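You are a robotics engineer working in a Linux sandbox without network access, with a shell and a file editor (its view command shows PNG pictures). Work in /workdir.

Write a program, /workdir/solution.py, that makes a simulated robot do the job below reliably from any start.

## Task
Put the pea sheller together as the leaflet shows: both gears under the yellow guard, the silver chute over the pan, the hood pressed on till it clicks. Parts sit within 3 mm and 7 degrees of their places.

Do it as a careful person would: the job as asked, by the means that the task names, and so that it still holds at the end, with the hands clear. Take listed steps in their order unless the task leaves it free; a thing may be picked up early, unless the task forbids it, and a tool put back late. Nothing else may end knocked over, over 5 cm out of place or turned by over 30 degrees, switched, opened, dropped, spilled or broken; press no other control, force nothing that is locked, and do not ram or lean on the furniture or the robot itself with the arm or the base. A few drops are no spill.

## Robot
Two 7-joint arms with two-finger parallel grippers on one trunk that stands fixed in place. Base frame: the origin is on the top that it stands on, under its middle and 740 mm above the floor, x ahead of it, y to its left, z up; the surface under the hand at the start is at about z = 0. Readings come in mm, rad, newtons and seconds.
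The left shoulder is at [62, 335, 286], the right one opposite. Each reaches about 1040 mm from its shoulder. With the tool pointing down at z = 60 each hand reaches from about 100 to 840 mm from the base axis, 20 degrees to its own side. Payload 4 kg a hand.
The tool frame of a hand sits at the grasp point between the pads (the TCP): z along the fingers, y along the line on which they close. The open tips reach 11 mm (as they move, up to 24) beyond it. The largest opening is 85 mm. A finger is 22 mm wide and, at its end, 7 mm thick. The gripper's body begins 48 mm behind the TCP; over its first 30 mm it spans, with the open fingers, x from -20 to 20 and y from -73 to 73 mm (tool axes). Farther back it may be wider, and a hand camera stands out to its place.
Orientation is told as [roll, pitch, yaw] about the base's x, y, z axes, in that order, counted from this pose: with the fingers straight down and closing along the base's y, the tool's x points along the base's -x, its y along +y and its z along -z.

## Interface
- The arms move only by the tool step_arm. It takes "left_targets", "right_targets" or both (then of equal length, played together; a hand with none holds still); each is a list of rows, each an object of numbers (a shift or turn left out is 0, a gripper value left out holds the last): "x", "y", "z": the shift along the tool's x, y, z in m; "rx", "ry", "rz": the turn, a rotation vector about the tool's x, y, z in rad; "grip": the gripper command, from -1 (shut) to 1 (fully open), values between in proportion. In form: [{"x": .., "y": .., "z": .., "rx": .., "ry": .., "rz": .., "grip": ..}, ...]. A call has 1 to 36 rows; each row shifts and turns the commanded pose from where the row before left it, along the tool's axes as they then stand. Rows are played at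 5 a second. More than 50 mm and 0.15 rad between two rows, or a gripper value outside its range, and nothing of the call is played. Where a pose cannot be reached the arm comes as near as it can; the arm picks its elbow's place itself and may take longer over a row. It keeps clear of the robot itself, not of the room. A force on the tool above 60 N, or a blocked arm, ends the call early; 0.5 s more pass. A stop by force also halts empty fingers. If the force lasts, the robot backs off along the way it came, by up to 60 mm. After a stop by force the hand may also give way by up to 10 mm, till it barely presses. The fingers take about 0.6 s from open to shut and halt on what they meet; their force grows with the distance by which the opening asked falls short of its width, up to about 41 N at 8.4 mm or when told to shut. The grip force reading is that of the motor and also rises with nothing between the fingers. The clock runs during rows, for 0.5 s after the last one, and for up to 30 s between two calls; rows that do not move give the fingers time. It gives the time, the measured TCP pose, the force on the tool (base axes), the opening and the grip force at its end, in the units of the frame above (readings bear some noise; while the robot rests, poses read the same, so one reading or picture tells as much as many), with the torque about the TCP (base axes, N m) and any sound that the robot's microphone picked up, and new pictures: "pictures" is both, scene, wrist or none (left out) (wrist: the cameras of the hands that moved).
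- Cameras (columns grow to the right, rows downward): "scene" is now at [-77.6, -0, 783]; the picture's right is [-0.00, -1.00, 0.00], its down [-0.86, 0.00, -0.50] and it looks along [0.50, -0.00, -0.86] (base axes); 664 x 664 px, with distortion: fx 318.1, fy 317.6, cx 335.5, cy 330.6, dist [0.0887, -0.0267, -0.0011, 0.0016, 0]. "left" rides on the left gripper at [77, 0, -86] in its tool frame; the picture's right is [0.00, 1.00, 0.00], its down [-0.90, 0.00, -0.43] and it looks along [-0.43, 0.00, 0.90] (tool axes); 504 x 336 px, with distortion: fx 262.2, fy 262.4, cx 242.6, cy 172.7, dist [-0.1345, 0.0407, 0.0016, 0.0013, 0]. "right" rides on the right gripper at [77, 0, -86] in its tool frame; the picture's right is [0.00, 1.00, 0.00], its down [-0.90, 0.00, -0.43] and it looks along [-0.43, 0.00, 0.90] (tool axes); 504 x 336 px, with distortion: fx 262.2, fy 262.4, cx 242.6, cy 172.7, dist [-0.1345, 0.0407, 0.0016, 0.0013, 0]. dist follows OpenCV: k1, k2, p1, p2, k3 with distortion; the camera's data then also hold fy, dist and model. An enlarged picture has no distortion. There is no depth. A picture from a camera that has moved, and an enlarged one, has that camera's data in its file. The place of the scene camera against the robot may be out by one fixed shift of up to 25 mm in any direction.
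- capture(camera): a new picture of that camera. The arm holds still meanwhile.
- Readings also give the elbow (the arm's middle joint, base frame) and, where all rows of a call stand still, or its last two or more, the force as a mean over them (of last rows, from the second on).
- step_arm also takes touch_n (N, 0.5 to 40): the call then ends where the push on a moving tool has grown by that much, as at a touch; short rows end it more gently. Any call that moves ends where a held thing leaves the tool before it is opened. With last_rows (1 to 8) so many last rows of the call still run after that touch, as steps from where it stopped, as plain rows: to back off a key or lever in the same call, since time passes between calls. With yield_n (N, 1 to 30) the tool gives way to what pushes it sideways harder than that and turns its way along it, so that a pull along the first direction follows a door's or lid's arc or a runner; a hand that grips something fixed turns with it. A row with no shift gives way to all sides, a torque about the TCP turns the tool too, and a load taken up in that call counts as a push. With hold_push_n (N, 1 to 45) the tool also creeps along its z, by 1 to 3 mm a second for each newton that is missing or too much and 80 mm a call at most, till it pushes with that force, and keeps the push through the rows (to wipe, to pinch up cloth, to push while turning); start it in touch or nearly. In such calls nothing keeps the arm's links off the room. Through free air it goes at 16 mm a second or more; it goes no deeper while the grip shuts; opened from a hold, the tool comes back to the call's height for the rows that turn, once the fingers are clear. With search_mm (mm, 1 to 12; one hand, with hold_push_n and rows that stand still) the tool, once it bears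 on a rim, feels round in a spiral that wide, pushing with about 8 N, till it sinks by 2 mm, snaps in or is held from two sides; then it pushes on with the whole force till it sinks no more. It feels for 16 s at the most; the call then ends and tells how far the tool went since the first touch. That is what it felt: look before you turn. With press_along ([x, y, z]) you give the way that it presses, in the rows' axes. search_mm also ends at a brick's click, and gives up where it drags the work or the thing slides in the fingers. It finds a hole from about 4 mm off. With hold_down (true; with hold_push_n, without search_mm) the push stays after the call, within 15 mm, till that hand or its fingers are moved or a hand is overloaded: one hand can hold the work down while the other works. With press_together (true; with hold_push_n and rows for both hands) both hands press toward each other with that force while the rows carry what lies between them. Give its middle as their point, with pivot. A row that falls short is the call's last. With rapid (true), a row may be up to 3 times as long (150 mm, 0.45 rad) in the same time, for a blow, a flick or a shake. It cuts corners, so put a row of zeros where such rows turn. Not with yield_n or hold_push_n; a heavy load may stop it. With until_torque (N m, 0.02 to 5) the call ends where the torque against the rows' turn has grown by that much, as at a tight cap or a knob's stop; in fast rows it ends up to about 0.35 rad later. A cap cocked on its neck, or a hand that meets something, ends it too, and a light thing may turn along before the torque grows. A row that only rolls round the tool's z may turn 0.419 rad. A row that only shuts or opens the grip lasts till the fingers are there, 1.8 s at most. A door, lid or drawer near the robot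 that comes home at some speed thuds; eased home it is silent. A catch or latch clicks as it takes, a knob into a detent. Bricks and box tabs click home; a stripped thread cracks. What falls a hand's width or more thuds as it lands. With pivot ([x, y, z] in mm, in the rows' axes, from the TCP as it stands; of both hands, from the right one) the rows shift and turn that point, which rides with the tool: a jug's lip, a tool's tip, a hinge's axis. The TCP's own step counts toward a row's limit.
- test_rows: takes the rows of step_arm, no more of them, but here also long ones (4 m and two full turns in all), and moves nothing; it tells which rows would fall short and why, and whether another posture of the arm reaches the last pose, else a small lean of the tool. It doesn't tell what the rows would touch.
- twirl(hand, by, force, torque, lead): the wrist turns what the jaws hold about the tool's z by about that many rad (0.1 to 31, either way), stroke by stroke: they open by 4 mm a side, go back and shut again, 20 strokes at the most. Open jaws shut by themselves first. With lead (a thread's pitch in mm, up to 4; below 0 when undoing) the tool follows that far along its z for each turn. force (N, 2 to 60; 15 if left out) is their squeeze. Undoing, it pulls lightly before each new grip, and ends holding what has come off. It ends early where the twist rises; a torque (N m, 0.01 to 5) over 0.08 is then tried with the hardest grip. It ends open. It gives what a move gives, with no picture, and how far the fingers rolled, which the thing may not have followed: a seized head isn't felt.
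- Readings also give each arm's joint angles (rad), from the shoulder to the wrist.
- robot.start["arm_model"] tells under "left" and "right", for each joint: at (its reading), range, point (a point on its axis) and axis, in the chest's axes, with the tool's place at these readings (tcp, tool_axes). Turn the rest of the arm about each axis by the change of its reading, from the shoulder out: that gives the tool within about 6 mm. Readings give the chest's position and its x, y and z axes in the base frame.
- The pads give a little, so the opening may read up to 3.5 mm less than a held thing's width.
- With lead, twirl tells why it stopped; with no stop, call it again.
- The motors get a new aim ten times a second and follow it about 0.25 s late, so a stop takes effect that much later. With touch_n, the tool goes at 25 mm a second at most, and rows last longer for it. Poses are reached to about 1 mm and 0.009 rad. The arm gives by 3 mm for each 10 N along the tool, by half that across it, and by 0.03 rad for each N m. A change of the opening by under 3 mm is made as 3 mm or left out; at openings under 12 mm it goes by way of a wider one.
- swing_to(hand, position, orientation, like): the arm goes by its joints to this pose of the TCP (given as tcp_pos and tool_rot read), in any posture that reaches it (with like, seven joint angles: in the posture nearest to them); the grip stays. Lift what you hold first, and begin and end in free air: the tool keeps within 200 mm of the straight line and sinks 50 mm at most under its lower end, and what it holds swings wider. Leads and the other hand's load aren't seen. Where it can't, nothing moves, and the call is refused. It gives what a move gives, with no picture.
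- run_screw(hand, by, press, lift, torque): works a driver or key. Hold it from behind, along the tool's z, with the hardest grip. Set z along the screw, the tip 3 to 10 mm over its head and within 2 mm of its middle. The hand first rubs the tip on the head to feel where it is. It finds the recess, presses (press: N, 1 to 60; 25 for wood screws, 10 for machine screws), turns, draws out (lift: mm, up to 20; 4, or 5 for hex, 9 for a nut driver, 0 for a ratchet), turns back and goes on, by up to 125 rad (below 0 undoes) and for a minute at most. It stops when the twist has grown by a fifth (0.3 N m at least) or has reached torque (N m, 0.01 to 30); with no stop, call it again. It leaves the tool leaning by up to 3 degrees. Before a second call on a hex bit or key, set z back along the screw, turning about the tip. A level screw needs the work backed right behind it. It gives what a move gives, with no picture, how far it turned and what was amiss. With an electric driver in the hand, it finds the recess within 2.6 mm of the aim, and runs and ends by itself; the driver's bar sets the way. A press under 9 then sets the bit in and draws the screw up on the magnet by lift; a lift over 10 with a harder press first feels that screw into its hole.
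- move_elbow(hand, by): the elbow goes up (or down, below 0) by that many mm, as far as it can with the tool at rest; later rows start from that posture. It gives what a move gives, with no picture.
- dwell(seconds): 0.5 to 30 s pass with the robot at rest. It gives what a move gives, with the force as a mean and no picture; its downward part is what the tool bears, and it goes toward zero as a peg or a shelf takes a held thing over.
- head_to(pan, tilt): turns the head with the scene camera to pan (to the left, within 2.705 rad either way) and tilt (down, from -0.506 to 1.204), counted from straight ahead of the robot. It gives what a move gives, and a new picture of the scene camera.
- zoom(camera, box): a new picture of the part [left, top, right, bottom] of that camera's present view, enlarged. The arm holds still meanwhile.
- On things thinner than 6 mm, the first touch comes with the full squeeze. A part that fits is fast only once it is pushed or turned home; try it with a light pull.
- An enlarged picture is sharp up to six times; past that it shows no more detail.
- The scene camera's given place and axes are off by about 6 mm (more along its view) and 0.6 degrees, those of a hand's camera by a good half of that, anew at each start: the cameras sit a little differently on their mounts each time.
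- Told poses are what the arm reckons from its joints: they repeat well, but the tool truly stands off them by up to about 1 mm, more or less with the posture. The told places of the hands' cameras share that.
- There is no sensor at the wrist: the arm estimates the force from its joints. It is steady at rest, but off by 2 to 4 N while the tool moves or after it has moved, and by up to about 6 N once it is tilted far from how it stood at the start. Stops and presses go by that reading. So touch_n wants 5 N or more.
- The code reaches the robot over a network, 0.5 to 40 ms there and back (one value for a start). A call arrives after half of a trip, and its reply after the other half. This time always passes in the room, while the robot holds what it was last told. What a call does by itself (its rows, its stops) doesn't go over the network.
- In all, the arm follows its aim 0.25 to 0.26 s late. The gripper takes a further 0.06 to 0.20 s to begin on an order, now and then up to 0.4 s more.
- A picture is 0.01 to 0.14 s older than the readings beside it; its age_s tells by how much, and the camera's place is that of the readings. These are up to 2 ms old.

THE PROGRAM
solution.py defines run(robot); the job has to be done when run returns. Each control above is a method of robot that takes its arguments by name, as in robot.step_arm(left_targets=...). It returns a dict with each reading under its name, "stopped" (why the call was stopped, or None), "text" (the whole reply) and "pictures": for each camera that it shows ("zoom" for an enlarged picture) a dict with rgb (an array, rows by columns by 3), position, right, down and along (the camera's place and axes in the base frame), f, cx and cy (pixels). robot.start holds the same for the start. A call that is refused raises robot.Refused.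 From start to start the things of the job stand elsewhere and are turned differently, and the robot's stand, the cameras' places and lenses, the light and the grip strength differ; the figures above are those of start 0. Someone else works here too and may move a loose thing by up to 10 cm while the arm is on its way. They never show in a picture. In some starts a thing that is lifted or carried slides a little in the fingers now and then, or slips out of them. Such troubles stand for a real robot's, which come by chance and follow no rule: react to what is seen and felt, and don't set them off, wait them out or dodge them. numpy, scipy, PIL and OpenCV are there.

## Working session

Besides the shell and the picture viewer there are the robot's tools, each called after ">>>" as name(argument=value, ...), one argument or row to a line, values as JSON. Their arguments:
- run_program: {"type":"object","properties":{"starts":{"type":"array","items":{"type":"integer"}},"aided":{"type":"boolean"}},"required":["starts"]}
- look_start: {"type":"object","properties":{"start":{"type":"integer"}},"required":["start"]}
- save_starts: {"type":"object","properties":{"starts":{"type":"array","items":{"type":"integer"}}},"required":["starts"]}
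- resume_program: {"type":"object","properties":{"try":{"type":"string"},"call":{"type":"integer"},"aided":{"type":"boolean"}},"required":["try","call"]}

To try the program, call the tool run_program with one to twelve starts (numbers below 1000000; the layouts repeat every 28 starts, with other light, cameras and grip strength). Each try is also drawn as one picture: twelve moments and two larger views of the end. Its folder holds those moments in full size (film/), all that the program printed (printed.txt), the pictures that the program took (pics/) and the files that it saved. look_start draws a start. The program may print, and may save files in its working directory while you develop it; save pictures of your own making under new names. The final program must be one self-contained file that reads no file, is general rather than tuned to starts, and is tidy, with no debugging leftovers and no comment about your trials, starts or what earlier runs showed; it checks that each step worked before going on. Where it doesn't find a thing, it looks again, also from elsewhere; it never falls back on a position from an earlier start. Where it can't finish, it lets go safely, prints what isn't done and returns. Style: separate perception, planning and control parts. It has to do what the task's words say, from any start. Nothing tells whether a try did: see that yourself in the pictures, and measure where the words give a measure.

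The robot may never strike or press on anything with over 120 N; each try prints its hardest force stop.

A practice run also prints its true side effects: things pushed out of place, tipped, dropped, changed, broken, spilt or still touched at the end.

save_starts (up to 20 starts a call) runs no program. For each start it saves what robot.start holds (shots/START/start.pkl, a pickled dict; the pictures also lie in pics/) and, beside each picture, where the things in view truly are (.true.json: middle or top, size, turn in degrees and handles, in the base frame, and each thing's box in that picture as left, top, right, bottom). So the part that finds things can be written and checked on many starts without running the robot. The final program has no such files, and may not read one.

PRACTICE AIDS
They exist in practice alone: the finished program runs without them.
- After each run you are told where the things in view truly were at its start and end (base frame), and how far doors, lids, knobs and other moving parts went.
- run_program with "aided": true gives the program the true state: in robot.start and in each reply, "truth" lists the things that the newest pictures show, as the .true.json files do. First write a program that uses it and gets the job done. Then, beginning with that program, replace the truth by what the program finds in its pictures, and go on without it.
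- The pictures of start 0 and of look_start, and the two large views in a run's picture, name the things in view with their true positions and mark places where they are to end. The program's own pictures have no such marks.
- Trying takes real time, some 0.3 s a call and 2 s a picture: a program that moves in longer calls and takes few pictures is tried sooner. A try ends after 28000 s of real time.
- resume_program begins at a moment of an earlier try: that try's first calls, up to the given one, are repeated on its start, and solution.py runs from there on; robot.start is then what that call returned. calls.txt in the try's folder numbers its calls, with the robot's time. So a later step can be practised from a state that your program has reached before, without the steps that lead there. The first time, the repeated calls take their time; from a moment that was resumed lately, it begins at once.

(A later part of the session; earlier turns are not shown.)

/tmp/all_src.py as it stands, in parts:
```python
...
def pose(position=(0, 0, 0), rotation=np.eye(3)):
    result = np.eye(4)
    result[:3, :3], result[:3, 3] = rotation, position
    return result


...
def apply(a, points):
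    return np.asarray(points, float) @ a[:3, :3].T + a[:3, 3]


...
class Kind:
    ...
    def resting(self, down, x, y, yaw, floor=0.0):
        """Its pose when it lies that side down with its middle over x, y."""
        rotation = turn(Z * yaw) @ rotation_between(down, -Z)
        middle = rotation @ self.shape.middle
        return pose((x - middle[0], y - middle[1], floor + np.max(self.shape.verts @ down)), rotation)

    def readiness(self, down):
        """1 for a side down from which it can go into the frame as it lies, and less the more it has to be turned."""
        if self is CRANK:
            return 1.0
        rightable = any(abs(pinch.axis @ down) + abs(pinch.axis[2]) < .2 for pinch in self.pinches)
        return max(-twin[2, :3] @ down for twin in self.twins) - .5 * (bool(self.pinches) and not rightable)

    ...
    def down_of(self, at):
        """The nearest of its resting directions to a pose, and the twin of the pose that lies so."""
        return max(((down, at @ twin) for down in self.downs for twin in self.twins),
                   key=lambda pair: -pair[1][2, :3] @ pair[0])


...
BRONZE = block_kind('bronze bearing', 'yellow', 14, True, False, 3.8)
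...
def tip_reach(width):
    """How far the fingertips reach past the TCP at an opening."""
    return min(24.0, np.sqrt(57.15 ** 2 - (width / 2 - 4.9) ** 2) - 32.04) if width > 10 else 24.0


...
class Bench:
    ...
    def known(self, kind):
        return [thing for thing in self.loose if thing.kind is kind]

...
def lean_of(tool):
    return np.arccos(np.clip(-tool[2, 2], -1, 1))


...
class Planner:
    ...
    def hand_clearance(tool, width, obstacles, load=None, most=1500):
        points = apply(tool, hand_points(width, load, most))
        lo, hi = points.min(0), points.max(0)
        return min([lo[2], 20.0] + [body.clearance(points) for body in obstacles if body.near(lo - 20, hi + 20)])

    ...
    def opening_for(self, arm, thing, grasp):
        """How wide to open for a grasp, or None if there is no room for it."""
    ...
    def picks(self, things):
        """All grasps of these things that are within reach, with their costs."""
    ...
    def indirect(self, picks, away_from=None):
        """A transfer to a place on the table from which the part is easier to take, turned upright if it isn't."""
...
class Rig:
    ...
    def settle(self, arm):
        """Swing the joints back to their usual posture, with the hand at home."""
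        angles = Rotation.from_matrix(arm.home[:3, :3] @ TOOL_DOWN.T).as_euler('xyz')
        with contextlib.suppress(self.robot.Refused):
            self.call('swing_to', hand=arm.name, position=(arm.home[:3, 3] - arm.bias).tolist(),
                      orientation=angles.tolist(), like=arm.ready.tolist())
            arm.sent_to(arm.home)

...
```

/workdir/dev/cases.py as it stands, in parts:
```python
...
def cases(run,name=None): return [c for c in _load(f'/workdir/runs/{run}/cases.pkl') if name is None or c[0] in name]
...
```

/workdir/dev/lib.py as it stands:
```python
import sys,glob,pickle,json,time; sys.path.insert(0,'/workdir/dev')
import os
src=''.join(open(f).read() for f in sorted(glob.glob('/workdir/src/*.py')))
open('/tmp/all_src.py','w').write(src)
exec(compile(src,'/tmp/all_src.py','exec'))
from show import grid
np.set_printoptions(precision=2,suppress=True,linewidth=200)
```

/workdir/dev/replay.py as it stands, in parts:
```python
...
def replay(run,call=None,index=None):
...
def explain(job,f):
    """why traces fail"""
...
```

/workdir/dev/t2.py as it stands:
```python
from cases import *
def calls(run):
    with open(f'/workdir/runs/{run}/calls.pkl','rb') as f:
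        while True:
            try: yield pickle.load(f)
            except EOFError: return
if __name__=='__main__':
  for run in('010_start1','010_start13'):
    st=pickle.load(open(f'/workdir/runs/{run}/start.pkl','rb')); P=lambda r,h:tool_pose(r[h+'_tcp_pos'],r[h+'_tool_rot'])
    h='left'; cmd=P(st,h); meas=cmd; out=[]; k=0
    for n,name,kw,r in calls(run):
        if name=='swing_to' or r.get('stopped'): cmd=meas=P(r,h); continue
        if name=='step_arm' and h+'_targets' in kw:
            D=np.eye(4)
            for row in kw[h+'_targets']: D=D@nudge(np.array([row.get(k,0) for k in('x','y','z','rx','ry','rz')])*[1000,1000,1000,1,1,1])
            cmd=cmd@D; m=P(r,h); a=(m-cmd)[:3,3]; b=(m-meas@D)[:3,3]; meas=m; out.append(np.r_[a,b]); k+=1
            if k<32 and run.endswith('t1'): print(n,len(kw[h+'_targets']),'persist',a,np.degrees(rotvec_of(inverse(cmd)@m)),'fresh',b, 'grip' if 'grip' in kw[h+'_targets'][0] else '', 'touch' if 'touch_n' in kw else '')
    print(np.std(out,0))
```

```bash
cd /workdir && cat src/10_geometry.py; grep -n "" runs/015_start78/log.txt | sed -n 56,130p | grep -E "pick|locate_near|PRINT|discover" | cut -c1-200
```

```text
# =============================================================================================
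# Geometry
# =============================================================================================

X, Y, Z = np.eye(3)


def turn(rotvec):
    """Rotation matrix of a rotation vector."""
    return cv2.Rodrigues(np.array(rotvec, float))[0]


def rotvec_of(rotation):
    return Rotation.from_matrix(rotation[:3, :3]).as_rotvec()


def rotation_between(a, b):
    """The least rotation that takes the unit vector a to b."""
    axis = np.cross(a, b)
    if np.linalg.norm(axis) < 1e-6:
        axis = np.cross(a, Y if abs(a[1]) < .9 else Z)
    return turn(unit(axis) * np.arccos(np.clip(a @ b, -1, 1)))


def pose(position=(0, 0, 0), rotation=np.eye(3)):
    result = np.eye(4)
    result[:3, :3], result[:3, 3] = rotation, position
    return result


def planar(x, y, yaw, z=0.0):
    return pose((x, y, z), turn(Z * yaw))


def nudge(six):
    """Pose from a shift and a rotation vector."""
    return pose(six[:3], turn(six[3:6]))


def inverse(a):
    return pose(-a[:3, :3].T @ a[:3, 3], a[:3, :3].T)


def apply(a, points):
    return np.asarray(points, float) @ a[:3, :3].T + a[:3, 3]


def shifted(a, shift):
    return pose(a[:3, 3] + shift, a[:3, :3])


def yaw_of(a):
    return np.arctan2(a[1, 0], a[0, 0])


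def angle_between(a, b):
    return np.arccos(np.clip((np.sum(a[:3, :3] * b[:3, :3]) - 1) / 2, -1, 1))


def gap_between(a, b):
    return np.linalg.norm(a[:3, 3] - b[:3, 3])


def part_way(start, goal, share):
    """The pose that lies that share of the way from one pose to another."""
    rotation = start[:3, :3] @ turn(rotvec_of(inverse(start) @ goal) * share)
    return pose(start[:3, 3] + (goal - start)[:3, 3] * share, rotation)


def unit(v):
    return v / np.maximum(np.linalg.norm(v, axis=-1, keepdims=True), 1e-9)


def thinned(items, most):
    """Up to so many of the items, evenly spread."""
    return items if len(items) <= most else items[np.linspace(0, len(items) - 1, most).astype(int)]


class Prism:
    """A convex outline drawn out from lo to hi along a coordinate axis."""

    def __init__(self, axis, outline, lo, hi, smooth=False, paint=None):
        outline = np.array(outline, float)
        n = len(outline)
        self.smooth, self.paint = smooth, paint
        self.verts = np.vstack([np.insert(outline, axis, end, axis=1) for end in sorted((lo, hi))])
        along = np.eye(3)[axis]
        sides = unit(np.cross(np.roll(self.verts[:n], -1, axis=0) - self.verts[:n], along))
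        sides *= np.sign(np.sum(sides * (self.verts[:n] - self.verts.mean(0)), axis=1))[:, None]
        self.normals = np.vstack([sides, -along, along])
        self.offsets = np.max(self.verts @ self.normals.T, axis=0)
        self.edges = [edge for i in range(n) for edge in (
            (i, (i + 1) % n, i, n), (n + i, n + (i + 1) % n, i, n + 1), (i, n + i, (i - 1) % n, i))]
        self.centre = (self.verts.min(0) + self.verts.max(0)) / 2
        self.radius = np.linalg.norm(self.verts - self.centre, axis=1).max()

    def distance(self, points):
        """Lower bound of each point's distance from the prism; below zero inside it."""
        return np.max(points @ self.normals.T - self.offsets, axis=1)

    def hides(self, points, eye, grow):
        """Which points the prism, grown by that much, hides from the eye; none if it is the eye's own housing."""
        hidden = np.zeros(len(points), bool)
        rays = points - eye
        nearest = np.clip(rays @ (self.centre - eye) / np.sum(rays * rays, axis=1), 0, 1)
        close = np.linalg.norm(eye + rays * nearest[:, None] - self.centre, axis=1) < self.radius + 2 * abs(grow)
        if close.any() and self.distance(eye[None]) > grow:
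            rate = rays[close] @ self.normals.T
            rate[np.abs(rate) < 1e-9] = 1e-9
            crossing = (self.offsets + grow - self.normals @ eye) / rate
            enter = np.where(rate < 0, crossing, 0).max(axis=1)
            leave = np.where(rate > 0, crossing, 1).min(axis=1)
            hidden[close] = enter < leave
        return hidden


def box(x, y, z, paint=None):
    return Prism(2, [(x[0], y[0]), (x[1], y[0]), (x[1], y[1]), (x[0], y[1])], *z, paint=paint)


def rod(radius, lo, hi, at=(0, 0), axis=0, paint=None):
    angles = np.arange(32) * np.pi / 16
    outline = np.c_[np.cos(angles), np.sin(angles)] * radius + at
    return Prism(axis, outline, lo, hi, smooth=True, paint=paint)


def flipped(outline, first=1, second=1):
    return np.array(outline, float) * (first, second)


class Shape:
    """A union of prisms, with sample points along its edges and over its faces.
    It has the colour 'paint' where its prisms have none of their own, and no telling colour within 'shade'."""

    def __init__(self, prisms, step, paint=None, shade=None):
        self.prisms, self.step, self.paint, self.shade = prisms, step, paint, shade
        self.verts = np.vstack([p.verts for p in prisms])
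        self.lo, self.hi = self.verts.min(0), self.verts.max(0)
        self.centre = (self.lo + self.hi) / 2
        self.radius = np.linalg.norm(self.verts - self.centre, axis=1).max()
        self._sample_edges(step)
        self._sample_faces(2 * step)

    def _sample_edges(self, step):
        rows, first = [], 0
        for prism in self.prisms:
            for a, b, left, right in prism.edges:
                count = max(1, int(round(np.linalg.norm(prism.verts[a] - prism.verts[b]) / step)))
                rows += [(first + a, first + b, (k + .5) / count, *prism.normals[left], *prism.normals[right])
                         for k in range(count)]
            first += len(prism.verts)
        rows = np.array(rows)
        a, b = self.verts[rows[:, 0].astype(int)], self.verts[rows[:, 1].astype(int)]
        points, left, right = a + (b - a) * rows[:, 2:3], rows[:, 3:6], rows[:, 6:9]
        cosine = np.sum(left * right, axis=1, keepdims=True)
        bare = [self.distance(points + .12 * one - .12 * unit(other - one * cosine)) > 0
                for one, other in ((left, right), (right, left))]
        hollow = self.distance(points + .12 * (left + right)) < 0
        covered = [self.distance(points + .12 * one + .12 * unit(other - one * cosine)) < 0
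                   for one, other in ((left, right), (right, left))]
        real = (bare[0] & bare[1]) | (bare[0] & covered[0] & hollow) | (bare[1] & covered[1] & hollow)
        self.points, self.tangents = points[real], unit(b - a)[real]
        self.left, self.right = left[real], right[real]
        self.inner = ~(bare[0] & bare[1])[real]
        self.sharp = cosine[real, 0] < .9

    def _sample_faces(self, step):
        points, normals, paints = [], [], []
        for prism in self.prisms:
            lo, hi = prism.verts.min(0), prism.verts.max(0)
            ticks = [np.linspace(a, b, 2 * max(1, round((b - a) / step)) + 1)[1::2] for a, b in zip(lo, hi)]
            for axis, sign in itertools.product(range(3), (-1, 1)):
                start = np.stack(np.meshgrid(*[[(lo, hi)[sign > 0][i] + sign] if i == axis else ticks[i]
                                               for i in range(3)]), axis=-1).reshape(-1, 3)
                facing = sign * prism.normals[:, axis]
                travel = np.where(facing > 1e-6, (start @ prism.normals.T - prism.offsets)
                                  / np.maximum(facing, 1e-6), -np.inf)
                hit = start - sign * np.eye(3)[axis] * travel.max(axis=1)[:, None]
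                face = prism.normals[travel.argmax(axis=1)]
                keep = ((prism.distance(hit) < 1e-6) & (np.abs(face[:, axis]) > .7)
                        & (self.distance(hit + .1 * face) > 0))
                points.append(hit[keep])
                normals.append(face[keep])
                paints += [prism.paint or self.paint] * keep.sum()
        self.skin, self.skin_normals = np.vstack(points), np.vstack(normals)
        if self.shade:
            paints = ['shade' if dark else paint for dark, paint in zip(self.shade.distance(self.skin) < 0, paints)]
        self.paints = {name: np.array([paint == name for paint in paints]) for name in dict.fromkeys(paints)}
        painted = self.skin[self.paints[self.paint]]
        self.middle = (painted.min(0) + painted.max(0)) / 2

    def distance(self, points):
        return np.min([prism.distance(points) for prism in self.prisms], axis=0)

    def hides(self, points, eye, grow=-.06):
        hidden = np.zeros(len(points), bool)
        for prism in self.prisms:
            hidden[~hidden] = prism.hides(points[~hidden], eye, grow)
        return hidden

    def edges_seen(self, eye, most):
        """Up to so many points on edges that show from the eye, and the edges' directions."""
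        rays = eye - self.points
        left, right = np.sum(rays * self.left, axis=1), np.sum(rays * self.right, axis=1)
        border = (left * right < 0) & ~self.inner
        crease = self.sharp & np.where(self.inner, np.maximum(left, right) > 0, np.minimum(left, right) > 0)
        index = thinned(np.flatnonzero(border | crease), most)
        index = index[~self.hides(self.points[index], eye)]
        return self.points[index], self.tangents[index]

    def skin_seen(self, eye, most):
        """Up to so many points of each colour that show from the eye, and their colours."""
        facing = np.sum(unit(eye - self.skin) * self.skin_normals, axis=1) > .2
        groups = [thinned(self.skin[facing & painted], most) for painted in self.paints.values()]
        points, paints = np.vstack(groups), np.repeat(list(self.paints), [len(group) for group in groups])
        shown = ~self.hides(points, eye)
        return points[shown], paints[shown]


@dataclass(eq=False)
class Body:
    """A shape at a pose; blur is how far its true outline may stand out."""
    shape: Shape
    pose: np.ndarray
    blur: float = .4

    @property
    def centre(self):
        return apply(self.pose, self.shape.centre)

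    @property
    def bounds(self):
        """The lowest and the highest corner of a box round it."""
        half = np.abs(self.pose[:3, :3]) @ (self.shape.hi - self.shape.centre)
        return self.centre - half, self.centre + half

    def near(self, lo, hi):
        """Whether it may reach into the box between these corners."""
        least, most = self.bounds
        return (least < hi).all() and (most > lo).all()

    def hides(self, points, eye, grow):
        back = inverse(self.pose)
        return self.shape.hides(apply(back, points), apply(back, eye), grow)

    def clearance(self, points, radii=0.0):
        """The least distance of these points, or balls, from the body."""
        local = apply(inverse(self.pose), points)
        rough = np.max(np.maximum(self.shape.lo - local, local - self.shape.hi), axis=1) - radii
        close = rough < 30
        if not close.any():
            return 30.0
        return np.min(self.shape.distance(local[close]) - np.broadcast_to(radii, len(points))[close])
57:  96.3 #71  PRINT Setback: the bronze bearing slipped out of the fingers.
62:  99.1 #77     locate_near frame 0.79 shown 0.89 at [489.31 -56.    73.6 ]  moved 0.2
63:  99.1 #77     discover_leaflet [788.71 275.49   0.02] 0.05 
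64:  99.1 #77     discover missing {}
65:  99.1 #77     discover missing {'bronze bearing': 1}
72: 110.4 #86     locate_near frame 0.78 shown 0.89 at [489.27 -55.95  73.7 ]  moved 0.3
73: 110.4 #86     discover_leaflet [789.8  275.37   0.02] 0.05 
74: 110.4 #86     discover missing {}
75: 110.4 #86     discover missing {'bronze bearing': 1}
77: 110.4 #86     discover missing {} bronze bearing [324. 100.   9.] err [-0.27 -0.35 -0.56] yaw 74.8 tilt 90.0/90;
79: 122.0 #90     locate_near bronze bearing 0.94 shown 1.00 at [295.26 245.63   7.  ] err [-0.74 -0.37  0.  ] yaw 0.2 tilt 0.0/0 moved 0.2
80: 122.0 #91  pick right bronze bearing final=True pinch 0 lean 0 skew 0.0 open 41
84: 129.4 #95     pick width 19.2/18.9 q [ 1.2   0.99  0.05  1.11 -0.05  1.05 -0.1 ]
96: 150.2 #109    locate_near bronze bearing 0.88 shown 1.00 at [323.79  99.93   9.44] err [-0.21 -0.07 -0.56] yaw 47.9 tilt 90.0/90 moved 0.3
98: 150.2 #110 pick left bronze bearing final=False pinch 1 lean 0 skew 0.0 open 51
102: 158.6 #114    pick width 28.8/28.7 q [ 0.63  0.55 -0.11  2.16  0.13  0.44  0.89]
111: 167.4 #124    locate_near bronze bearing 0.90 shown 1.00 at [350.39  99.54   9.44] err [-0.61 -0.46 -0.56] yaw 53.9 tilt 90.0/90 moved 0.6
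113: 167.4 #125 pick left bronze bearing final=False pinch 1 lean 0 skew 0.0 open 51
117: 175.9 #129    pick width 28.8/28.7 q [ 0.61  0.57 -0.07  2.09  0.08  0.48  0.83]
126: 183.9 #139    locate_near bronze bearing 0.90 shown 1.00 at [350.41  99.7    9.44] err [-0.59 -0.3  -0.56] yaw 48.7 tilt 90.0/90 moved 0.5
128: 183.9 #140 pick left bronze bearing final=False pinch 1 lean 0 skew 0.0 open 51
```

```bash
cd /workdir/dev && cat > t11.py <<'E'
from replay import *
job=replay('015_start60',call=88); b=job.bench; P=job.planner
c=[c for c in cases('015_start60',['locate_near']) if c[1]==88][0]
t=min(b.known(BRONZE),key=lambda t:np.linalg.norm(t.centre-[330,-134,9])); t.pose=c[3].pose
for a in job.arms: job.rig.settle(a)
pk=list(P.picks([t])); kind=BRONZE; now=kind.down_of(t.pose)[0]; print(now,[(d,kind.readiness(d)) for d in kind.downs])
gains = [((down, twin), kind.readiness(down) - kind.readiness(now), kind.resting(down, 0, 0, 0) @ twin) for down, twin in itertools.product(kind.downs, kind.twins)]
seen=set()
for cost,arm,_,g in sorted(pk,key=lambda p:p[0]):
    for aim,gain,at in gains:
        tool=at@g.held
        if gain>.3 and lean_of(tool)<1.2 and arm.name=='right':
            T=t.pose@g.closing
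            print(f'{cost:.2f} pick lean {np.degrees(lean_of(T)):.0f} clr {P.hand_clearance(T,g.pinch.width,[]):.1f} lay lean {np.degrees(lean_of(tool)):.0f} clr {P.hand_clearance(tool,g.pinch.width,[]):.1f} open',P.opening_for(arm,t,g), 'tips',apply(g.held,tip_reach(28.7)*Z))
explain(job,lambda:P.indirect(pk))
E
python t11.py | head -70
```

```text
[-1.  0.  0.] [(array([-0., -0., -1.]), np.float64(1.0)), (array([0., 1., 0.]), np.float64(0.0)), (array([-1.,  0.,  0.]), np.float64(0.0)), (array([-0., -0.,  1.]), np.float64(-1.0))]
2.26 pick lean 22 clr 3.2 lay lean 68 clr -7.6 open 50.7 tips [-2.12  0.    4.38]
2.26 pick lean 22 clr 3.2 lay lean 68 clr -7.6 open 50.7 tips [-2.12  0.    4.38]
2.49 pick lean 22 clr 3.2 lay lean 68 clr -48.6 open 50.7 tips [-2.12  0.    4.38]
2.49 pick lean 22 clr 3.2 lay lean 68 clr -48.6 open 50.7 tips [-2.12  0.    4.38]
2.52 pick lean 33 clr 3.2 lay lean 57 clr -6.0 open 50.7 tips [-0.25  0.    3.19]
2.52 pick lean 33 clr 3.2 lay lean 57 clr -6.0 open 50.7 tips [-0.25  0.    3.19]
2.61 pick lean 22 clr 9.9 lay lean 68 clr -7.6 open 50.7 tips [4.62 0.   4.38]
2.61 pick lean 22 clr 9.9 lay lean 68 clr -7.6 open 50.7 tips [4.62 0.   4.38]
2.75 pick lean 33 clr 3.2 lay lean 57 clr -22.9 open 50.7 tips [-0.25  0.    3.19]
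2.75 pick lean 33 clr 3.2 lay lean 57 clr -22.9 open 50.7 tips [-0.25  0.    3.19]
2.78 pick lean 44 clr 3.2 lay lean 46 clr -5.8 open None tips [1.4  0.   2.14]
2.78 pick lean 44 clr 3.2 lay lean 46 clr -5.8 open None tips [1.4  0.   2.14]
2.82 pick lean 22 clr 3.2 lay lean 68 clr -11.1 open 50.7 tips [-2.12  0.    0.88]
2.82 pick lean 22 clr 3.2 lay lean 68 clr -11.1 open 50.7 tips [-2.12  0.    0.88]
2.82 pick lean 22 clr 3.2 lay lean 68 clr -4.1 open 50.7 tips [-2.12  0.    7.88]
2.82 pick lean 22 clr 3.2 lay lean 68 clr -4.1 open 50.7 tips [-2.12  0.    7.88]
2.84 pick lean 22 clr 9.9 lay lean 68 clr -48.6 open 50.7 tips [4.62 0.   4.38]
2.84 pick lean 22 clr 9.9 lay lean 68 clr -48.6 open 50.7 tips [4.62 0.   4.38]
2.87 pick lean 33 clr 9.9 lay lean 57 clr -6.0 open 50.7 tips [6.49 0.   3.19]
2.87 pick lean 33 clr 9.9 lay lean 57 clr -6.0 open 50.7 tips [6.49 0.   3.19]
3.01 pick lean 44 clr 3.2 lay lean 46 clr -5.8 open None tips [1.4  0.   2.14]
3.01 pick lean 44 clr 3.2 lay lean 46 clr -5.8 open None tips [1.4  0.   2.14]
3.04 pick lean 55 clr -8.9 lay lean 35 clr -5.0 open None tips [2.77 0.   1.27]
3.04 pick lean 55 clr -8.9 lay lean 35 clr -5.0 open None tips [2.77 0.   1.27]
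3.05 pick lean 22 clr 3.2 lay lean 68 clr -52.1 open 50.7 tips [-2.12  0.    0.88]
3.05 pick lean 22 clr 3.2 lay lean 68 clr -52.1 open 50.7 tips [-2.12  0.    0.88]
3.05 pick lean 22 clr 3.2 lay lean 68 clr -45.1 open 50.7 tips [-2.12  0.    7.88]
3.05 pick lean 22 clr 3.2 lay lean 68 clr -45.1 open 50.7 tips [-2.12  0.    7.88]
3.08 pick lean 33 clr 3.2 lay lean 57 clr -9.5 open 50.7 tips [-0.25  0.   -0.31]
3.08 pick lean 33 clr 3.2 lay lean 57 clr -9.5 open 50.7 tips [-0.25  0.   -0.31]
3.08 pick lean 33 clr 3.2 lay lean 57 clr -2.5 open 50.7 tips [-0.25  0.    6.69]
3.08 pick lean 33 clr 3.2 lay lean 57 clr -2.5 open 50.7 tips [-0.25  0.    6.69]
3.10 pick lean 33 clr 9.9 lay lean 57 clr -22.9 open 50.7 tips [6.49 0.   3.19]
3.10 pick lean 33 clr 9.9 lay lean 57 clr -22.9 open 50.7 tips [6.49 0.   3.19]
3.10 pick lean 22 clr 3.2 lay lean 68 clr -15.6 open 50.7 tips [-2.12  0.   -3.62]
3.10 pick lean 22 clr 3.2 lay lean 68 clr -15.6 open 50.7 tips [-2.12  0.   -3.62]
3.11 pick lean 22 clr 3.2 lay lean 68 clr 0.4 open 50.7 tips [-2.12  0.   12.38]
3.11 pick lean 22 clr 3.2 lay lean 68 clr 0.4 open 50.7 tips [-2.12  0.   12.38]
3.13 pick lean 44 clr 9.9 lay lean 46 clr -5.8 open 36.7 tips [8.14 0.   2.14]
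3.13 pick lean 44 clr 9.9 lay lean 46 clr -5.8 open 36.7 tips [8.14 0.   2.14]
3.17 pick lean 22 clr 9.9 lay lean 68 clr -11.1 open 50.7 tips [4.62 0.   0.88]
3.17 pick lean 22 clr 9.9 lay lean 68 clr -11.1 open 50.7 tips [4.62 0.   0.88]
3.17 pick lean 22 clr 9.9 lay lean 68 clr -4.1 open 50.7 tips [4.62 0.   7.88]
3.17 pick lean 22 clr 9.9 lay lean 68 clr -4.1 open 50.7 tips [4.62 0.   7.88]
3.27 pick lean 55 clr 3.2 lay lean 35 clr -5.0 open None tips [2.77 0.   1.27]
3.27 pick lean 55 clr 3.2 lay lean 35 clr -5.0 open None tips [2.77 0.   1.27]
3.30 pick lean 66 clr -35.0 lay lean 24 clr -3.9 open None tips [3.81 0.   0.61]
3.30 pick lean 66 clr -35.0 lay lean 24 clr -3.9 open None tips [3.81 0.   0.61]
3.31 pick lean 33 clr 3.2 lay lean 57 clr -26.4 open 50.7 tips [-0.25  0.   -0.31]
3.31 pick lean 33 clr 3.2 lay lean 57 clr -26.4 open 50.7 tips [-0.25  0.   -0.31]
3.31 pick lean 33 clr 3.2 lay lean 57 clr -19.4 open 50.7 tips [-0.25  0.    6.69]
3.31 pick lean 33 clr 3.2 lay lean 57 clr -19.4 open 50.7 tips [-0.25  0.    6.69]
3.33 pick lean 22 clr 3.2 lay lean 68 clr -56.6 open 50.7 tips [-2.12  0.   -3.62]
3.33 pick lean 22 clr 3.2 lay lean 68 clr -56.6 open 50.7 tips [-2.12  0.   -3.62]
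3.34 pick lean 22 clr 3.2 lay lean 68 clr -40.6 open 50.7 tips [-2.12  0.   12.38]
3.34 pick lean 22 clr 3.2 lay lean 68 clr -40.6 open 50.7 tips [-2.12  0.   12.38]
3.34 pick lean 44 clr 3.2 lay lean 46 clr -9.3 open 36.7 tips [ 1.4   0.   -1.36]
3.34 pick lean 44 clr 3.2 lay lean 46 clr -9.3 open 36.7 tips [ 1.4   0.   -1.36]
3.35 pick lean 44 clr 3.2 lay lean 46 clr -2.3 open None tips [1.4  0.   5.64]
3.35 pick lean 44 clr 3.2 lay lean 46 clr -2.3 open None tips [1.4  0.   5.64]
3.36 pick lean 44 clr 9.9 lay lean 46 clr -5.8 open 36.7 tips [8.14 0.   2.14]
3.36 pick lean 44 clr 9.9 lay lean 46 clr -5.8 open 36.7 tips [8.14 0.   2.14]
3.36 pick lean 33 clr 3.2 lay lean 57 clr -14.0 open 50.7 tips [-0.25  0.   -4.81]
3.36 pick lean 33 clr 3.2 lay lean 57 clr -14.0 open 50.7 tips [-0.25  0.   -4.81]
3.37 pick lean 33 clr 3.2 lay lean 57 clr 2.0 open 50.7 tips [-0.25  0.   11.19]
3.37 pick lean 33 clr 3.2 lay lean 57 clr 2.0 open 50.7 tips [-0.25  0.   11.19]
3.39 pick lean 55 clr -2.2 lay lean 35 clr -5.0 open None tips [9.51 0.   1.27]
3.39 pick lean 55 clr -2.2 lay lean 35 clr -5.0 open None tips [9.51 0.   1.27]
3.40 pick lean 22 clr 9.9 lay lean 68 clr -52.1 open 50.7 tips [4.62 0.   0.88]Traceback (most recent call last):
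  File "/workdir/dev/t11.py", line 14, in <module>
    print(f'{cost:.2f} pick lean {np.degrees(lean_of(T)):.0f} clr {P.hand_clearance(T,g.pinch.width,[]):.1f} lay lean {np.degrees(lean_of(tool)):.0f} clr {P.hand_clearance(tool,g.pinch.width,[]):.1f} open',P.opening_for(arm,t,g), 'tips',apply(g.held,tip_reach(28.7)*Z))
    ~~~~~^^^^^^^^^^^^^^^^^^^^^^^^^^^^^^^^^^^^^^^^^^^^^^^^^^^^^^^^^^^^^^^^^^^^^^^^^^^^^^^^^^^^^^^^^^^^^^^^^^^^^^^^^^^^^^^^^^^^^^^^^^^^^^^^^^^^^^^^^^^^^^^^^^^^^^^^^^^^^^^^^^^^^^^^^^^^^^^^^^^^^^^^^^^^^^^^^^^^^^^^^^^^^^^^^^^^^^^^^^^^^^^^^^^^^^^^^^^^^^^^^^^^^^^^^^^^^^^^^^^^
BrokenPipeError: [Errno 32] Broken pipe
```

```bash
cd /workdir && awk '/==== 10/{f=1} f' runs/015_start27/log.txt | head -75 | cut -c1-220
```

```text
 362.2 #241 fit ==== 10 feed chute
 366.4 #244    travel right True to [251.49 225.08 126.23] off [-0.07 -0.52 -1.53] 0.4 w 78.0
 366.4 #245    locate_near feed chute 0.85 shown 1.00 at [252.07 226.17  22.8 ] err [ 0.07  0.17 -0.2 ] yaw -0.2 tilt 0.0/0 moved 1.1
 366.4 #246 pick right feed chute final=True pinch 0 lean 0 skew 0.0 open 78
 367.6 #247    travel right True to [252.09 226.02 111.23] off [ 0.03 -0.05 -1.43] 0.4 w 78.0
 371.2 #248    feel True off [-0.07 -0.65 -1.53] F [ 0.5  0.  -0.4]
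 373.6 #250    travel right True to [252.02 225.37  59.9 ] off [ 0.5 -0.2 -1. ] 0.0 w 56.0
 373.6 #250    pick width 56.0/56 q [ 1.68  1.07  0.95  1.3  -0.86  1.21 -2.15]
 377.0 #252    STOP stopped in row 14 (right hand): the held thing left the tool; the commanded pose is now the measured one [('right_force', [1.1, 1.3, 0.7])]
 377.0 #252    EXTRA {'heard': 'thud', 'stopped in row 14 (right hand)': 'the held thing left the tool; the commanded pose is now the measured one'}
 377.0 #252    travel right False to [490.44 -84.16 197.2 ] off [-155.53  202.72   10.4 ] 114.6 w 44.8
 377.0 #252 PRINT Setback: the feed chute slipped out of the fingers.
 377.0 #252 recover 
 377.0 #252 survey 
 381.4 #254    travel right True to [ 481.6  -286.53  522.14] off [0.12 0.3  0.26] 0.0 w 48.0
 381.4 #258    overview None
 381.4 #258    locate_near frame 0.79 shown 0.69 at [490.25 -55.52  73.46]  moved 0.2
 381.4 #258    discover_leaflet [847.67 285.12   0.01] -0.07 
 381.4 #258    discover missing {}
 381.4 #258    discover missing {'feed chute': 1}
 381.4 #258 face 
 392.0 #260    travel right True to [500.17 -94.58 225.46] off [ 0.44  1.15 -0.26] 0.2 w 48.0
 392.0 #261    locate_seated feed chute 0.54 shown 0.97 at [490.85 -84.4  107.98] err [ 254.85 -280.4    78.98] yaw -51.9 tilt 2.5/112 off [ 0.4  -0.08 -0.79]
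 392.0 #261 fit ==== 11 gear guard
 392.0 #262    test: left hand would fall short: row 10 (row 10: the arm would meet the other arm; short by 32.0 mm and 0.0 rad; no clear posture reaches the last pose fro
 395.1 #264    travel right True to [ 481.6  -286.53  522.14] off [ 0.02 -0.4   0.46] 0.2 w 48.0
 399.0 #266    travel left True to [467.76  81.94 163.86] off [-1.04 -0.83  0.04] 0.2 w 63.6
 399.0 #267    locate_near gear guard 0.97 shown 0.30 at [473.69  62.87  37.35] err [ 0.69 -0.13 -0.65] yaw 0.0 tilt 0.0/0 moved 0.6
 399.0 #268 pick left gear guard final=True pinch 0 lean 11 skew 0.0 open 64
 400.4 #269    travel left True to [468.91  79.53 149.14] off [-0.39 -0.11 -0.14] 0.2 w 63.6
 403.9 #270    feel True off [-0.73 -0.86 -0.82] F [ 0.  -0.9  0.6]
 406.8 #272    travel left False to [472.02  64.91 100.7 ] off [-0.9  1.1 -9.1] 0.7 w 42.0
 406.8 #272 PRINT Setback: the left hand fell short of where it was sent.
 406.8 #272 recover 
 406.8 #272 put_back 
 406.8 #273 lay_down 
 408.0 #275    travel left False to [453.49 102.62 100.52] off [ 0.73 -1.41  9.38] 0.9 w 42.0
 408.0 #275 PRINT Setback: the left hand fell short of where it was sent.
 408.0 #275 recover 
 408.0 #275 put_back 
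 408.0 #276 lay_down 
 409.0 #278    travel left True to [453.49 102.62 100.52] off [-0.47  0.19 -0.72] 0.2 w 42.0
 409.0 #279    locate_held gear guard 0.98 shown 0.79 at [454.24 100.61  61.55] err [ 0.24  0.61 -0.45] yaw -0.2 tilt 0.5/0 slid [-0.48  0.37 -0.01] [-0.49 -0.07 -0.11]
 411.4 #280    travel left True to [453.42 102.14  90.6 ] off [-0.6   0.07 -0.7 ] 0.3 w 42.0
 413.1 #281    feel True off [-0.4   0.    1.09] F [ 0.1 -0.5  4.6]
 413.1 #281 release 
 416.1 #283    travel left True to [452.22 102.31 135.7 ] off [-0.1  0.5 -0.8] 0.1 w 62.0
 416.1 #283 survey 
 419.1 #285    travel left True to [481.69 286.24 522.  ] off [-1.06 -1.23  0.3 ] 0.3 w 62.0
 419.1 #289    overview None
 419.1 #289    locate_near frame 0.78 shown 0.63 at [490.31 -55.42  73.31]  moved 0.2
 419.1 #289    discover_leaflet [847.68 284.72   0.01] -0.07 
 419.1 #289    discover missing {}
 419.1 #289    discover missing {}
 424.3 #291    travel left True to [455.   100.   163.84] off [-0.98 -0.49 -1.04] 0.2 w 62.0
 424.3 #292    locate_near gear guard 0.99 shown 1.00 at [454.28 100.47  37.35] err [ 0.28  0.47 -0.65] yaw -0.1 tilt 0.0/0 moved 0.9
 424.3 #293 pick left gear guard final=True pinch 0 lean 0 skew 0.0 open 64
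 425.7 #294    travel left True to [454.28 100.47 148.84] off [-0.36 -0.06 -0.74] 0.2 w 62.0
 429.3 #295    feel True off [-0.36  0.54 -0.74] F [-0.1 -1.2  1.3]
 432.1 #297    travel left True to [453.92 101.01  98.4 ] off [-0.2 -0.3 -0.5] 0.0 w 42.0
 432.1 #297    pick width 42.0/41.7 q [ 0.45  0.61 -0.11  1.77  0.09  0.78  0.45]
 437.3 #299    travel left True to [418.59 -30.55 227.79] off [-0.37 -0.44 -1.19] 0.2 w 42.0
 437.3 #300    locate_held gear guard 0.95 shown 0.73 at [418.11 -31.1  190.36] err [ 0.11 -0.1  -0.64] yaw 0.1 tilt 0.7/0 slid [ 0.63 -0.42 -0.25] [ 0.47  0.69 -0.11]
 437.3 #300    refine frame 0.73 [-0.62  0.4   0.11] [-0.01  0.01  0.05]
 439.9 #301    travel left True to [418.34 -30.74 217.54] off [-0.51  0.1  -0.84] 0.2 w 42.0
 444.6 #302    feel True off [0.79 0.6  0.76] F [-0.4 -0.5  3.8]
 444.6 #302 release 
 447.9 #304    travel left True to [419.03 -30.04 248.3 ] off [ 0.3  0.4 -1.1] 0.1 w 50.0
 447.9 #305    locate_seated gear guard 0.83 shown 0.84 at [419.16 -30.16 109.68] err [ 0.16 -0.16 -0.32] yaw 0.2 tilt 0.2/0 off [0.57 0.41 0.38]
 447.9 #305 fit ==== 12 hood
 452.2 #308    travel left True to [756.2   82.35 128.02] off [ 0.82 -0.39 -0.12] 0.3 w 32.1
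 452.2 #309    locate_near hood 0.70 shown 1.00 at [793.77  96.15  15.5 ] err [ 0.77 -0.85 -0.5 ] yaw 0.4 tilt 0.0/0 moved 1.7
 452.2 #310 pick left hood final=True pinch 0 lean 22 skew 0.0 open 32
 453.4 #311    travel left True to [761.9   83.04 114.11] off [ 0.63 -0.68  0.49] 0.3 w 32.1
 457.1 #312    feel True off [ 0.15 -0.47 -0.67] F [-0.1 -1.5  0.3]
```

```bash
cd /workdir && awk '/==== 0/{f=1} /==== 1 /{f=0} f' runs/015_start68/log.txt | cut -c1-220; echo; awk '/==== 0/{f=1} /==== 1 /{f=0} f' runs/015_start65/log.txt | cut -c1-220; grep -h "locate_seated pea" runs/01[345]*/log.txt | cut -c1-200; cat dev/cases.py
```

```text
  42.7 #40  fit ==== 0 pea pan
  60.7 #43     travel right True to [ 581.03 -292.01  124.01] off [-0.07 -0.23 -0.31] 0.2 w 79.2
  60.7 #44     locate_near pea pan 0.77 shown 1.00 at [ 584.48 -293.25   16.95] err [ 0.48 -1.25 -0.05] yaw -0.0 tilt 0.0/0 moved 3.7
  60.7 #45  pick right pea pan final=True pinch 0 lean 0 skew 0.0 open 79
  62.0 #46     travel right True to [ 584.48 -293.25  109.01] off [ 0.49 -0.29  0.39] 0.3 w 79.2
  65.7 #47     feel True off [-0.01 -0.09  0.09] F [ 0.1  1.4 -1.6]
  68.4 #49     travel right True to [ 584.37 -293.54   59.5 ] off [ 0.2 -0.1  0.2] 0.1 w 56.8
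  68.4 #49     pick width 56.8/57 q [ 0.15  0.78  0.14  1.55 -0.13  0.82  2.02]
  72.0 #51     travel right True to [489.93 -98.34  74.24] off [ 0.34  0.2  -0.24] 0.2 w 56.8
  72.0 #52     locate_held pea pan 0.82 shown 0.94 at [491.01 -97.99  56.59] err [ 1.01 -0.99  0.59] yaw -0.2 tilt 0.3/0 slid [0.22 0.83 0.35] [-0.32  0.09 -0.21]
  72.0 #52     refine frame 0.49 [0.54 0.01 0.67] [0.04 0.03 0.02]
  74.5 #53     travel right True to [489.28 -98.5   64.59] off [ 0.32 -0.04 -0.09] 0.3 w 56.8
  75.8 #54     feel True off [0.72 0.16 1.21] F [ 0.2 -0.1 -0.1]
  75.8 #54  release 
  78.8 #56     travel right True to [489.6  -98.64 111.6 ] off [0.4 0.  0.1] 0.1 w 64.8
  78.8 #57     locate_seated pea pan 0.85 shown 0.94 at [490.81 -98.02  35.12] err [-0.19 -1.02  0.12] yaw -0.1 tilt 0.6/0 off [0.87 0.31 0.14]

  43.2 #40  fit ==== 0 pea pan
  65.7 #43     travel right True to [724.1   60.27 120.12] off [0.3  0.29 0.28] 0.2 w 79.2
  65.7 #44     locate_near pea pan 0.52 shown 1.00 at [742.52  94.15  16.95] err [ 1.52 -1.85 -0.05] yaw 0.2 tilt 0.0/0 moved 0.9
  65.7 #44     locate_lying pea pan 0.52 shown 1.00 at [742.52  94.15  16.95] err [ 1.52 -1.85 -0.05] yaw 0.2 tilt 0.0/0
  65.7 #45  pick right pea pan final=True pinch 0 lean 22 skew 0.0 open 79
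  68.1 #46     travel right True to [727.13  64.99 106.21] off [0.67 0.47 0.59] 0.1 w 79.2
  71.8 #47     feel True off [ 0.26  0.42 -0.27] F [-3.1  1.6  1.8]
  74.3 #49     travel right True to [740.6   90.16  62.5 ] off [0.1 0.4 0.1] 0.0 w 57.1
  74.3 #49     pick width 57.1/57 q [ 0.51  1.23  0.16  0.58 -0.43  1.04  0.78]
  79.0 #51     travel right True to [ 489.46 -102.3    76.58] off [-1.06  0.86  0.12] 0.2 w 57.1
  79.0 #52     locate_held pea pan 0.73 shown 0.74 at [489.22 -95.87  56.85] err [0.22 0.13 0.85] yaw -0.6 tilt 1.6/0 slid [0.15 0.79 0.2 ] [ 0.1  -1.58  0.39]
  79.0 #52     refine frame 0.68 [ 0.64 -0.4   0.44] [-0.03  0.    0.02]
  81.1 #53     travel right True to [ 488.55 -103.53   66.54] off [-0.21  0.48 -0.44] 0.2 w 57.1
  82.8 #54     STOP stopped in row 4 (right hand): the force on the tool changed by as much as was asked; the commanded pose now lies on the row's line, as far along as the tool got [('right_force', [-1.1, 1.2, -1.3])]
  82.8 #54     EXTRA {'stopped in row 4 (right hand)': "the force on the tool changed by as much as was asked; the commanded pose now lies on the row's line, as far along as the tool got"}
  82.8 #54     feel False off [ 0.69 -0.22  5.46] F [-1.1  1.2 -1.3]
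  96.7 #55     STOP stopped in row 5 (right hand): it sank and bears again, or is held from two sides; the commanded pose is now the measured one [('right_force', [0.0, 0.8, -3.4])]
  96.7 #55     EXTRA {'the right tool went since the first touch': [-0.7, 1.5, -3.8], 'stopped in row 5 (right hand)': 'it sank and bears again, or is held from two sides; the commanded pose is now the measured one'}
  96.7 #55     probe at [ 488.73 -102.55   54.7 ]
  96.7 #55  release 
  99.1 #57     travel right True to [ 488.83 -102.55  114.6 ] off [-0.4  0.   0.1] 0.1 w 65.1
  99.1 #58     locate_seated pea pan 0.79 shown 1.00 at [489.7  -96.46  34.69] err [-0.3   0.54 -0.31] yaw -0.2 tilt 1.3/0 off [0.24 0.91 0.02]
  83.1 #58     locate_seated pea pan 0.86 shown 0.93 at [489.91 -97.94  34.94] err [-0.09 -0.94 -0.06] yaw -0.1 tilt 0.6/0 off [0.67 0.47 0.32]
  81.7 #58     locate_seated pea pan 0.88 shown 0.94 at [489.52 -97.66  34.6 ] err [-0.48  0.34 -0.4 ] yaw -0.4 tilt 0.6/0 off [-0.35  0.33 -0.1 ]
 110.6 #83     locate_seated pea pan 0.85 shown 0.93 at [489.99 -98.62  35.18] err [-0.01 -0.62  0.18] yaw -0.4 tilt 0.6/0 off [-0.09 -0.24 -0.1 ]
  78.2 #57     locate_seated pea pan 0.87 shown 0.93 at [490.88 -97.61  35.11] err [ 0.88 -0.61  0.11] yaw -0.2 tilt 0.5/0 off [0.72 0.48 0.17]
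  85.7 #58     locate_seated pea pan 0.88 shown 0.94 at [202.73 -89.81  34.48] err [ 0.73  0.19 -0.52] yaw -0.1 tilt 0.7/0 off [ 0.1   0.06 -0.03]
  97.4 #73     locate_seated pea pan 0.86 shown 0.93 at [490.28 -96.49  35.26] err [0.28 0.51 0.26] yaw -0.1 tilt 0.4/0 off [0.26 0.61 0.47]
  81.9 #58     locate_seated pea pan 0.88 shown 0.94 at [490.59 -98.66  34.9 ] err [ 0.59 -1.66 -0.1 ] yaw -0.1 tilt 0.7/0 off [0.19 0.28 0.15]
 135.6 #90     locate_seated pea pan 0.84 shown 0.94 at [492.44 -98.71  35.08] err [ 2.44 -1.71  0.08] yaw 0.6 tilt 0.5/0 off [0.11 0.09 0.03]
  84.8 #57     locate_seated pea pan 0.88 shown 0.93 at [491.51 -96.54  34.95] err [ 0.51  0.46 -0.05] yaw -0.1 tilt 0.6/0 off [1.08 0.73 0.18]
 108.1 #86     locate_seated pea pan 0.86 shown 0.94 at [ 251.46 -140.37   34.89] err [ 0.46 -0.37 -0.11] yaw 0.1 tilt 0.6/0 off [ 0.08  0.11 -0.06]
  88.1 #58     locate_seated pea pan 0.74 shown 0.85 at [489.57 -97.65  35.11] err [-1.43  0.35  0.11] yaw -0.3 tilt 0.7/0 off [-0.03  0.39  0.12]
  83.5 #57     locate_seated pea pan 0.87 shown 0.93 at [490.57 -96.77  34.55] err [ 0.57  0.23 -0.45] yaw -0.2 tilt 0.6/0 off [ 0.16  0.44 -0.24]
  80.7 #57     locate_seated pea pan 0.91 shown 0.94 at [491.19 -98.43  34.34] err [ 0.19  0.57 -0.66] yaw -0.0 tilt 0.7/0 off [ 0.72  0.28 -0.38]
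  79.2 #58     locate_seated pea pan 0.88 shown 0.94 at [ 491.26 -100.06   34.95] err [ 0.26 -2.06 -0.05] yaw -0.0 tilt 0.3/0 off [ 0.69 -0.22  0.21]
 101.7 #73     locate_seated pea pan 0.86 shown 0.93 at [490.87 -97.88  35.15] err [ 0.87 -0.88  0.15] yaw 0.1 tilt 0.4/0 off [0.62 1.01 0.24]
  82.6 #58     locate_seated pea pan 0.80 shown 0.94 at [ 252.04 -139.98   35.17] err [0.04 0.02 0.17] yaw -0.0 tilt 1.3/0 off [0.08 0.26 0.59]
  99.1 #58     locate_seated pea pan 0.79 shown 1.00 at [489.7  -96.46  34.69] err [-0.3   0.54 -0.31] yaw -0.2 tilt 1.3/0 off [0.24 0.91 0.02]
  78.8 #57     locate_seated pea pan 0.85 shown 0.94 at [490.81 -98.02  35.12] err [-0.19 -1.02  0.12] yaw -0.1 tilt 0.6/0 off [0.87 0.31 0.14]
 106.2 #75     locate_seated pea pan 0.88 shown 0.93 at [490.55 -97.81  35.09] err [-0.45 -0.81  0.09] yaw 0.2 tilt 0.6/0 off [0.62 0.33 0.26]
  88.8 #58     locate_seated pea pan 0.85 shown 0.87 at [491.57 -97.76  34.57] err [ 1.57  0.24 -0.43] yaw -0.2 tilt 0.4/0 off [ 0.65  0.35 -0.41]
 147.7 #87     locate_seated pea pan 0.90 shown 0.94 at [201.58 -90.82  34.46] err [ 0.58 -0.82 -0.54] yaw 0.1 tilt 0.6/0 off [ 0.26 -0.52 -0.39]
  79.0 #58     locate_seated pea pan 0.89 shown 0.93 at [490.05 -98.59  34.66] err [ 0.05 -1.59 -0.34] yaw 0.2 tilt 0.7/0 off [ 0.57  0.51 -0.2 ]
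import lib
from lib import *
lib.RESUME=lib.LAST=None
exec(open('/workdir/dev/debug.py').read().split('class _Spy')[0],lib.__dict__)
_load=lib._load
def cases(run,name=None): return [c for c in _load(f'/workdir/runs/{run}/cases.pkl') if name is None or c[0] in name]
def draw(v,items,s=1,hiders=False,size=None):
    if size: s=size/v.rgb.shape[1]
    im=cv2.resize((255*(v.rgb/255.)**.75).astype(np.uint8),None,fx=s,fy=s,interpolation=cv2.INTER_CUBIC if s>=1 else cv2.INTER_AREA)
    if hiders: items=[(b.shape,b.pose,'',(0,255,255)) for b in v.hiders]+list(items)
    for sh,T,lab,*col in items:
        if T is None: continue
        p,_=sh.edges_seen(apply(inverse(T),v.eye),900); p=apply(T,p); p=p[apply(inverse(v.camera),p)[:,2]>5]
        if not col and len(p): p=p[v.shows(p)]
        for u in (v.pixels(p)+.5)*s-.5:
            if np.abs(u).max()<9000: cv2.circle(im,(int(u[0]*16),int(u[1]*16)),8,col[0] if col else (255,0,255),-1,cv2.LINE_AA,4)
        if lab: cv2.putText(im,lab,(4,16),0,.5,(255,255,0),1,cv2.LINE_AA)
    return im
def show(c,run='',**k):
    name,n,a,r,t=c; lab=f'{run[4:]} #{n} {name[-6:]} '
    if name in('overview','all_round'): return [draw(a[0],[],**k)]
    if name=='discover_leaflet': return [draw(a[0],[(LEAFLET.shape,r,lab)],**k)]
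    if name=='calibrate': return [draw(View(v.rgb,v.f,v.middle,v.camera@r[1],v.hiders),[(FRAME.shape,r[0],lab)],**k) for v in a[0]]
    return [draw(a[0],[(getattr(a[1],'shape',a[1]),r.pose,lab+f'{r.score:.2f}')],**k)]
if __name__=='__main__':
    ims=[]
    for spec in sys.argv[2:]:
        run,_,cond=spec.partition(':'); run=os.path.basename(glob.glob(f'/workdir/runs/{run}')[-1])
        for c in cases(run):
            name,n=c[:2]; kind=getattr(c[2][1],'name','') if len(c[2])>1 else ''; score=getattr(c[3],'score',1)
            if not cond or eval(cond): ims+=show(c,run,**eval(f'dict({sys.argv[1]})'))
    grid(ims,min(len(ims),max(1,1560//ims[0].shape[1])),1,gamma=1)
```

```bash
cd /workdir/dev && cat > track.py <<'E'
# track.py RUN name : when a thing's truth changed
from t2 import calls
import sys
last=None
for n,name,kw,r in calls(sys.argv[1]):
    T=[(t['centre'],t['yaw'],t['tilt']) for t in r.get('truth',[]) if t['name']==sys.argv[2]] if name=='zoom' else []
    if T:
        if T!=last: print('   (last seen at',seen,')' ) if last else 0; print(n,r.get('t'),T)
        last=T; seen=n
E
python track.py 015_start68 'pea pan'; grep -n "locate_seated feed\|locate_seated gear" ../runs/015_start27/log.txt | cut -c1-150; python cases.py size=504 '015_start27:n==261'
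```

```text
5 None [([584.0, -292.0, 17.0], 24.0, 0)]
   (last seen at 44 )
52 None [([490.0, -97.0, 56.0], 0.0, 0)]
   (last seen at 52 )
57 None [([491.0, -97.0, 35.0], 0.0, 0)]
   (last seen at 61 )
71 None [([492.0, -98.0, 39.0], -1.0, 7)]
235: 392.0 #261    locate_seated feed chute 0.54 shown 0.97 at [490.85 -84.4  107.98] err [ 254.85 -280.4    78.98] yaw -51.9 tilt 2.5/112 off [ 0.4  
281: 447.9 #305    locate_seated gear guard 0.83 shown 0.84 at [419.16 -30.16 109.68] err [ 0.16 -0.16 -0.32] yaw 0.2 tilt 0.2/0 off [0.57 0.41 0.38]
```

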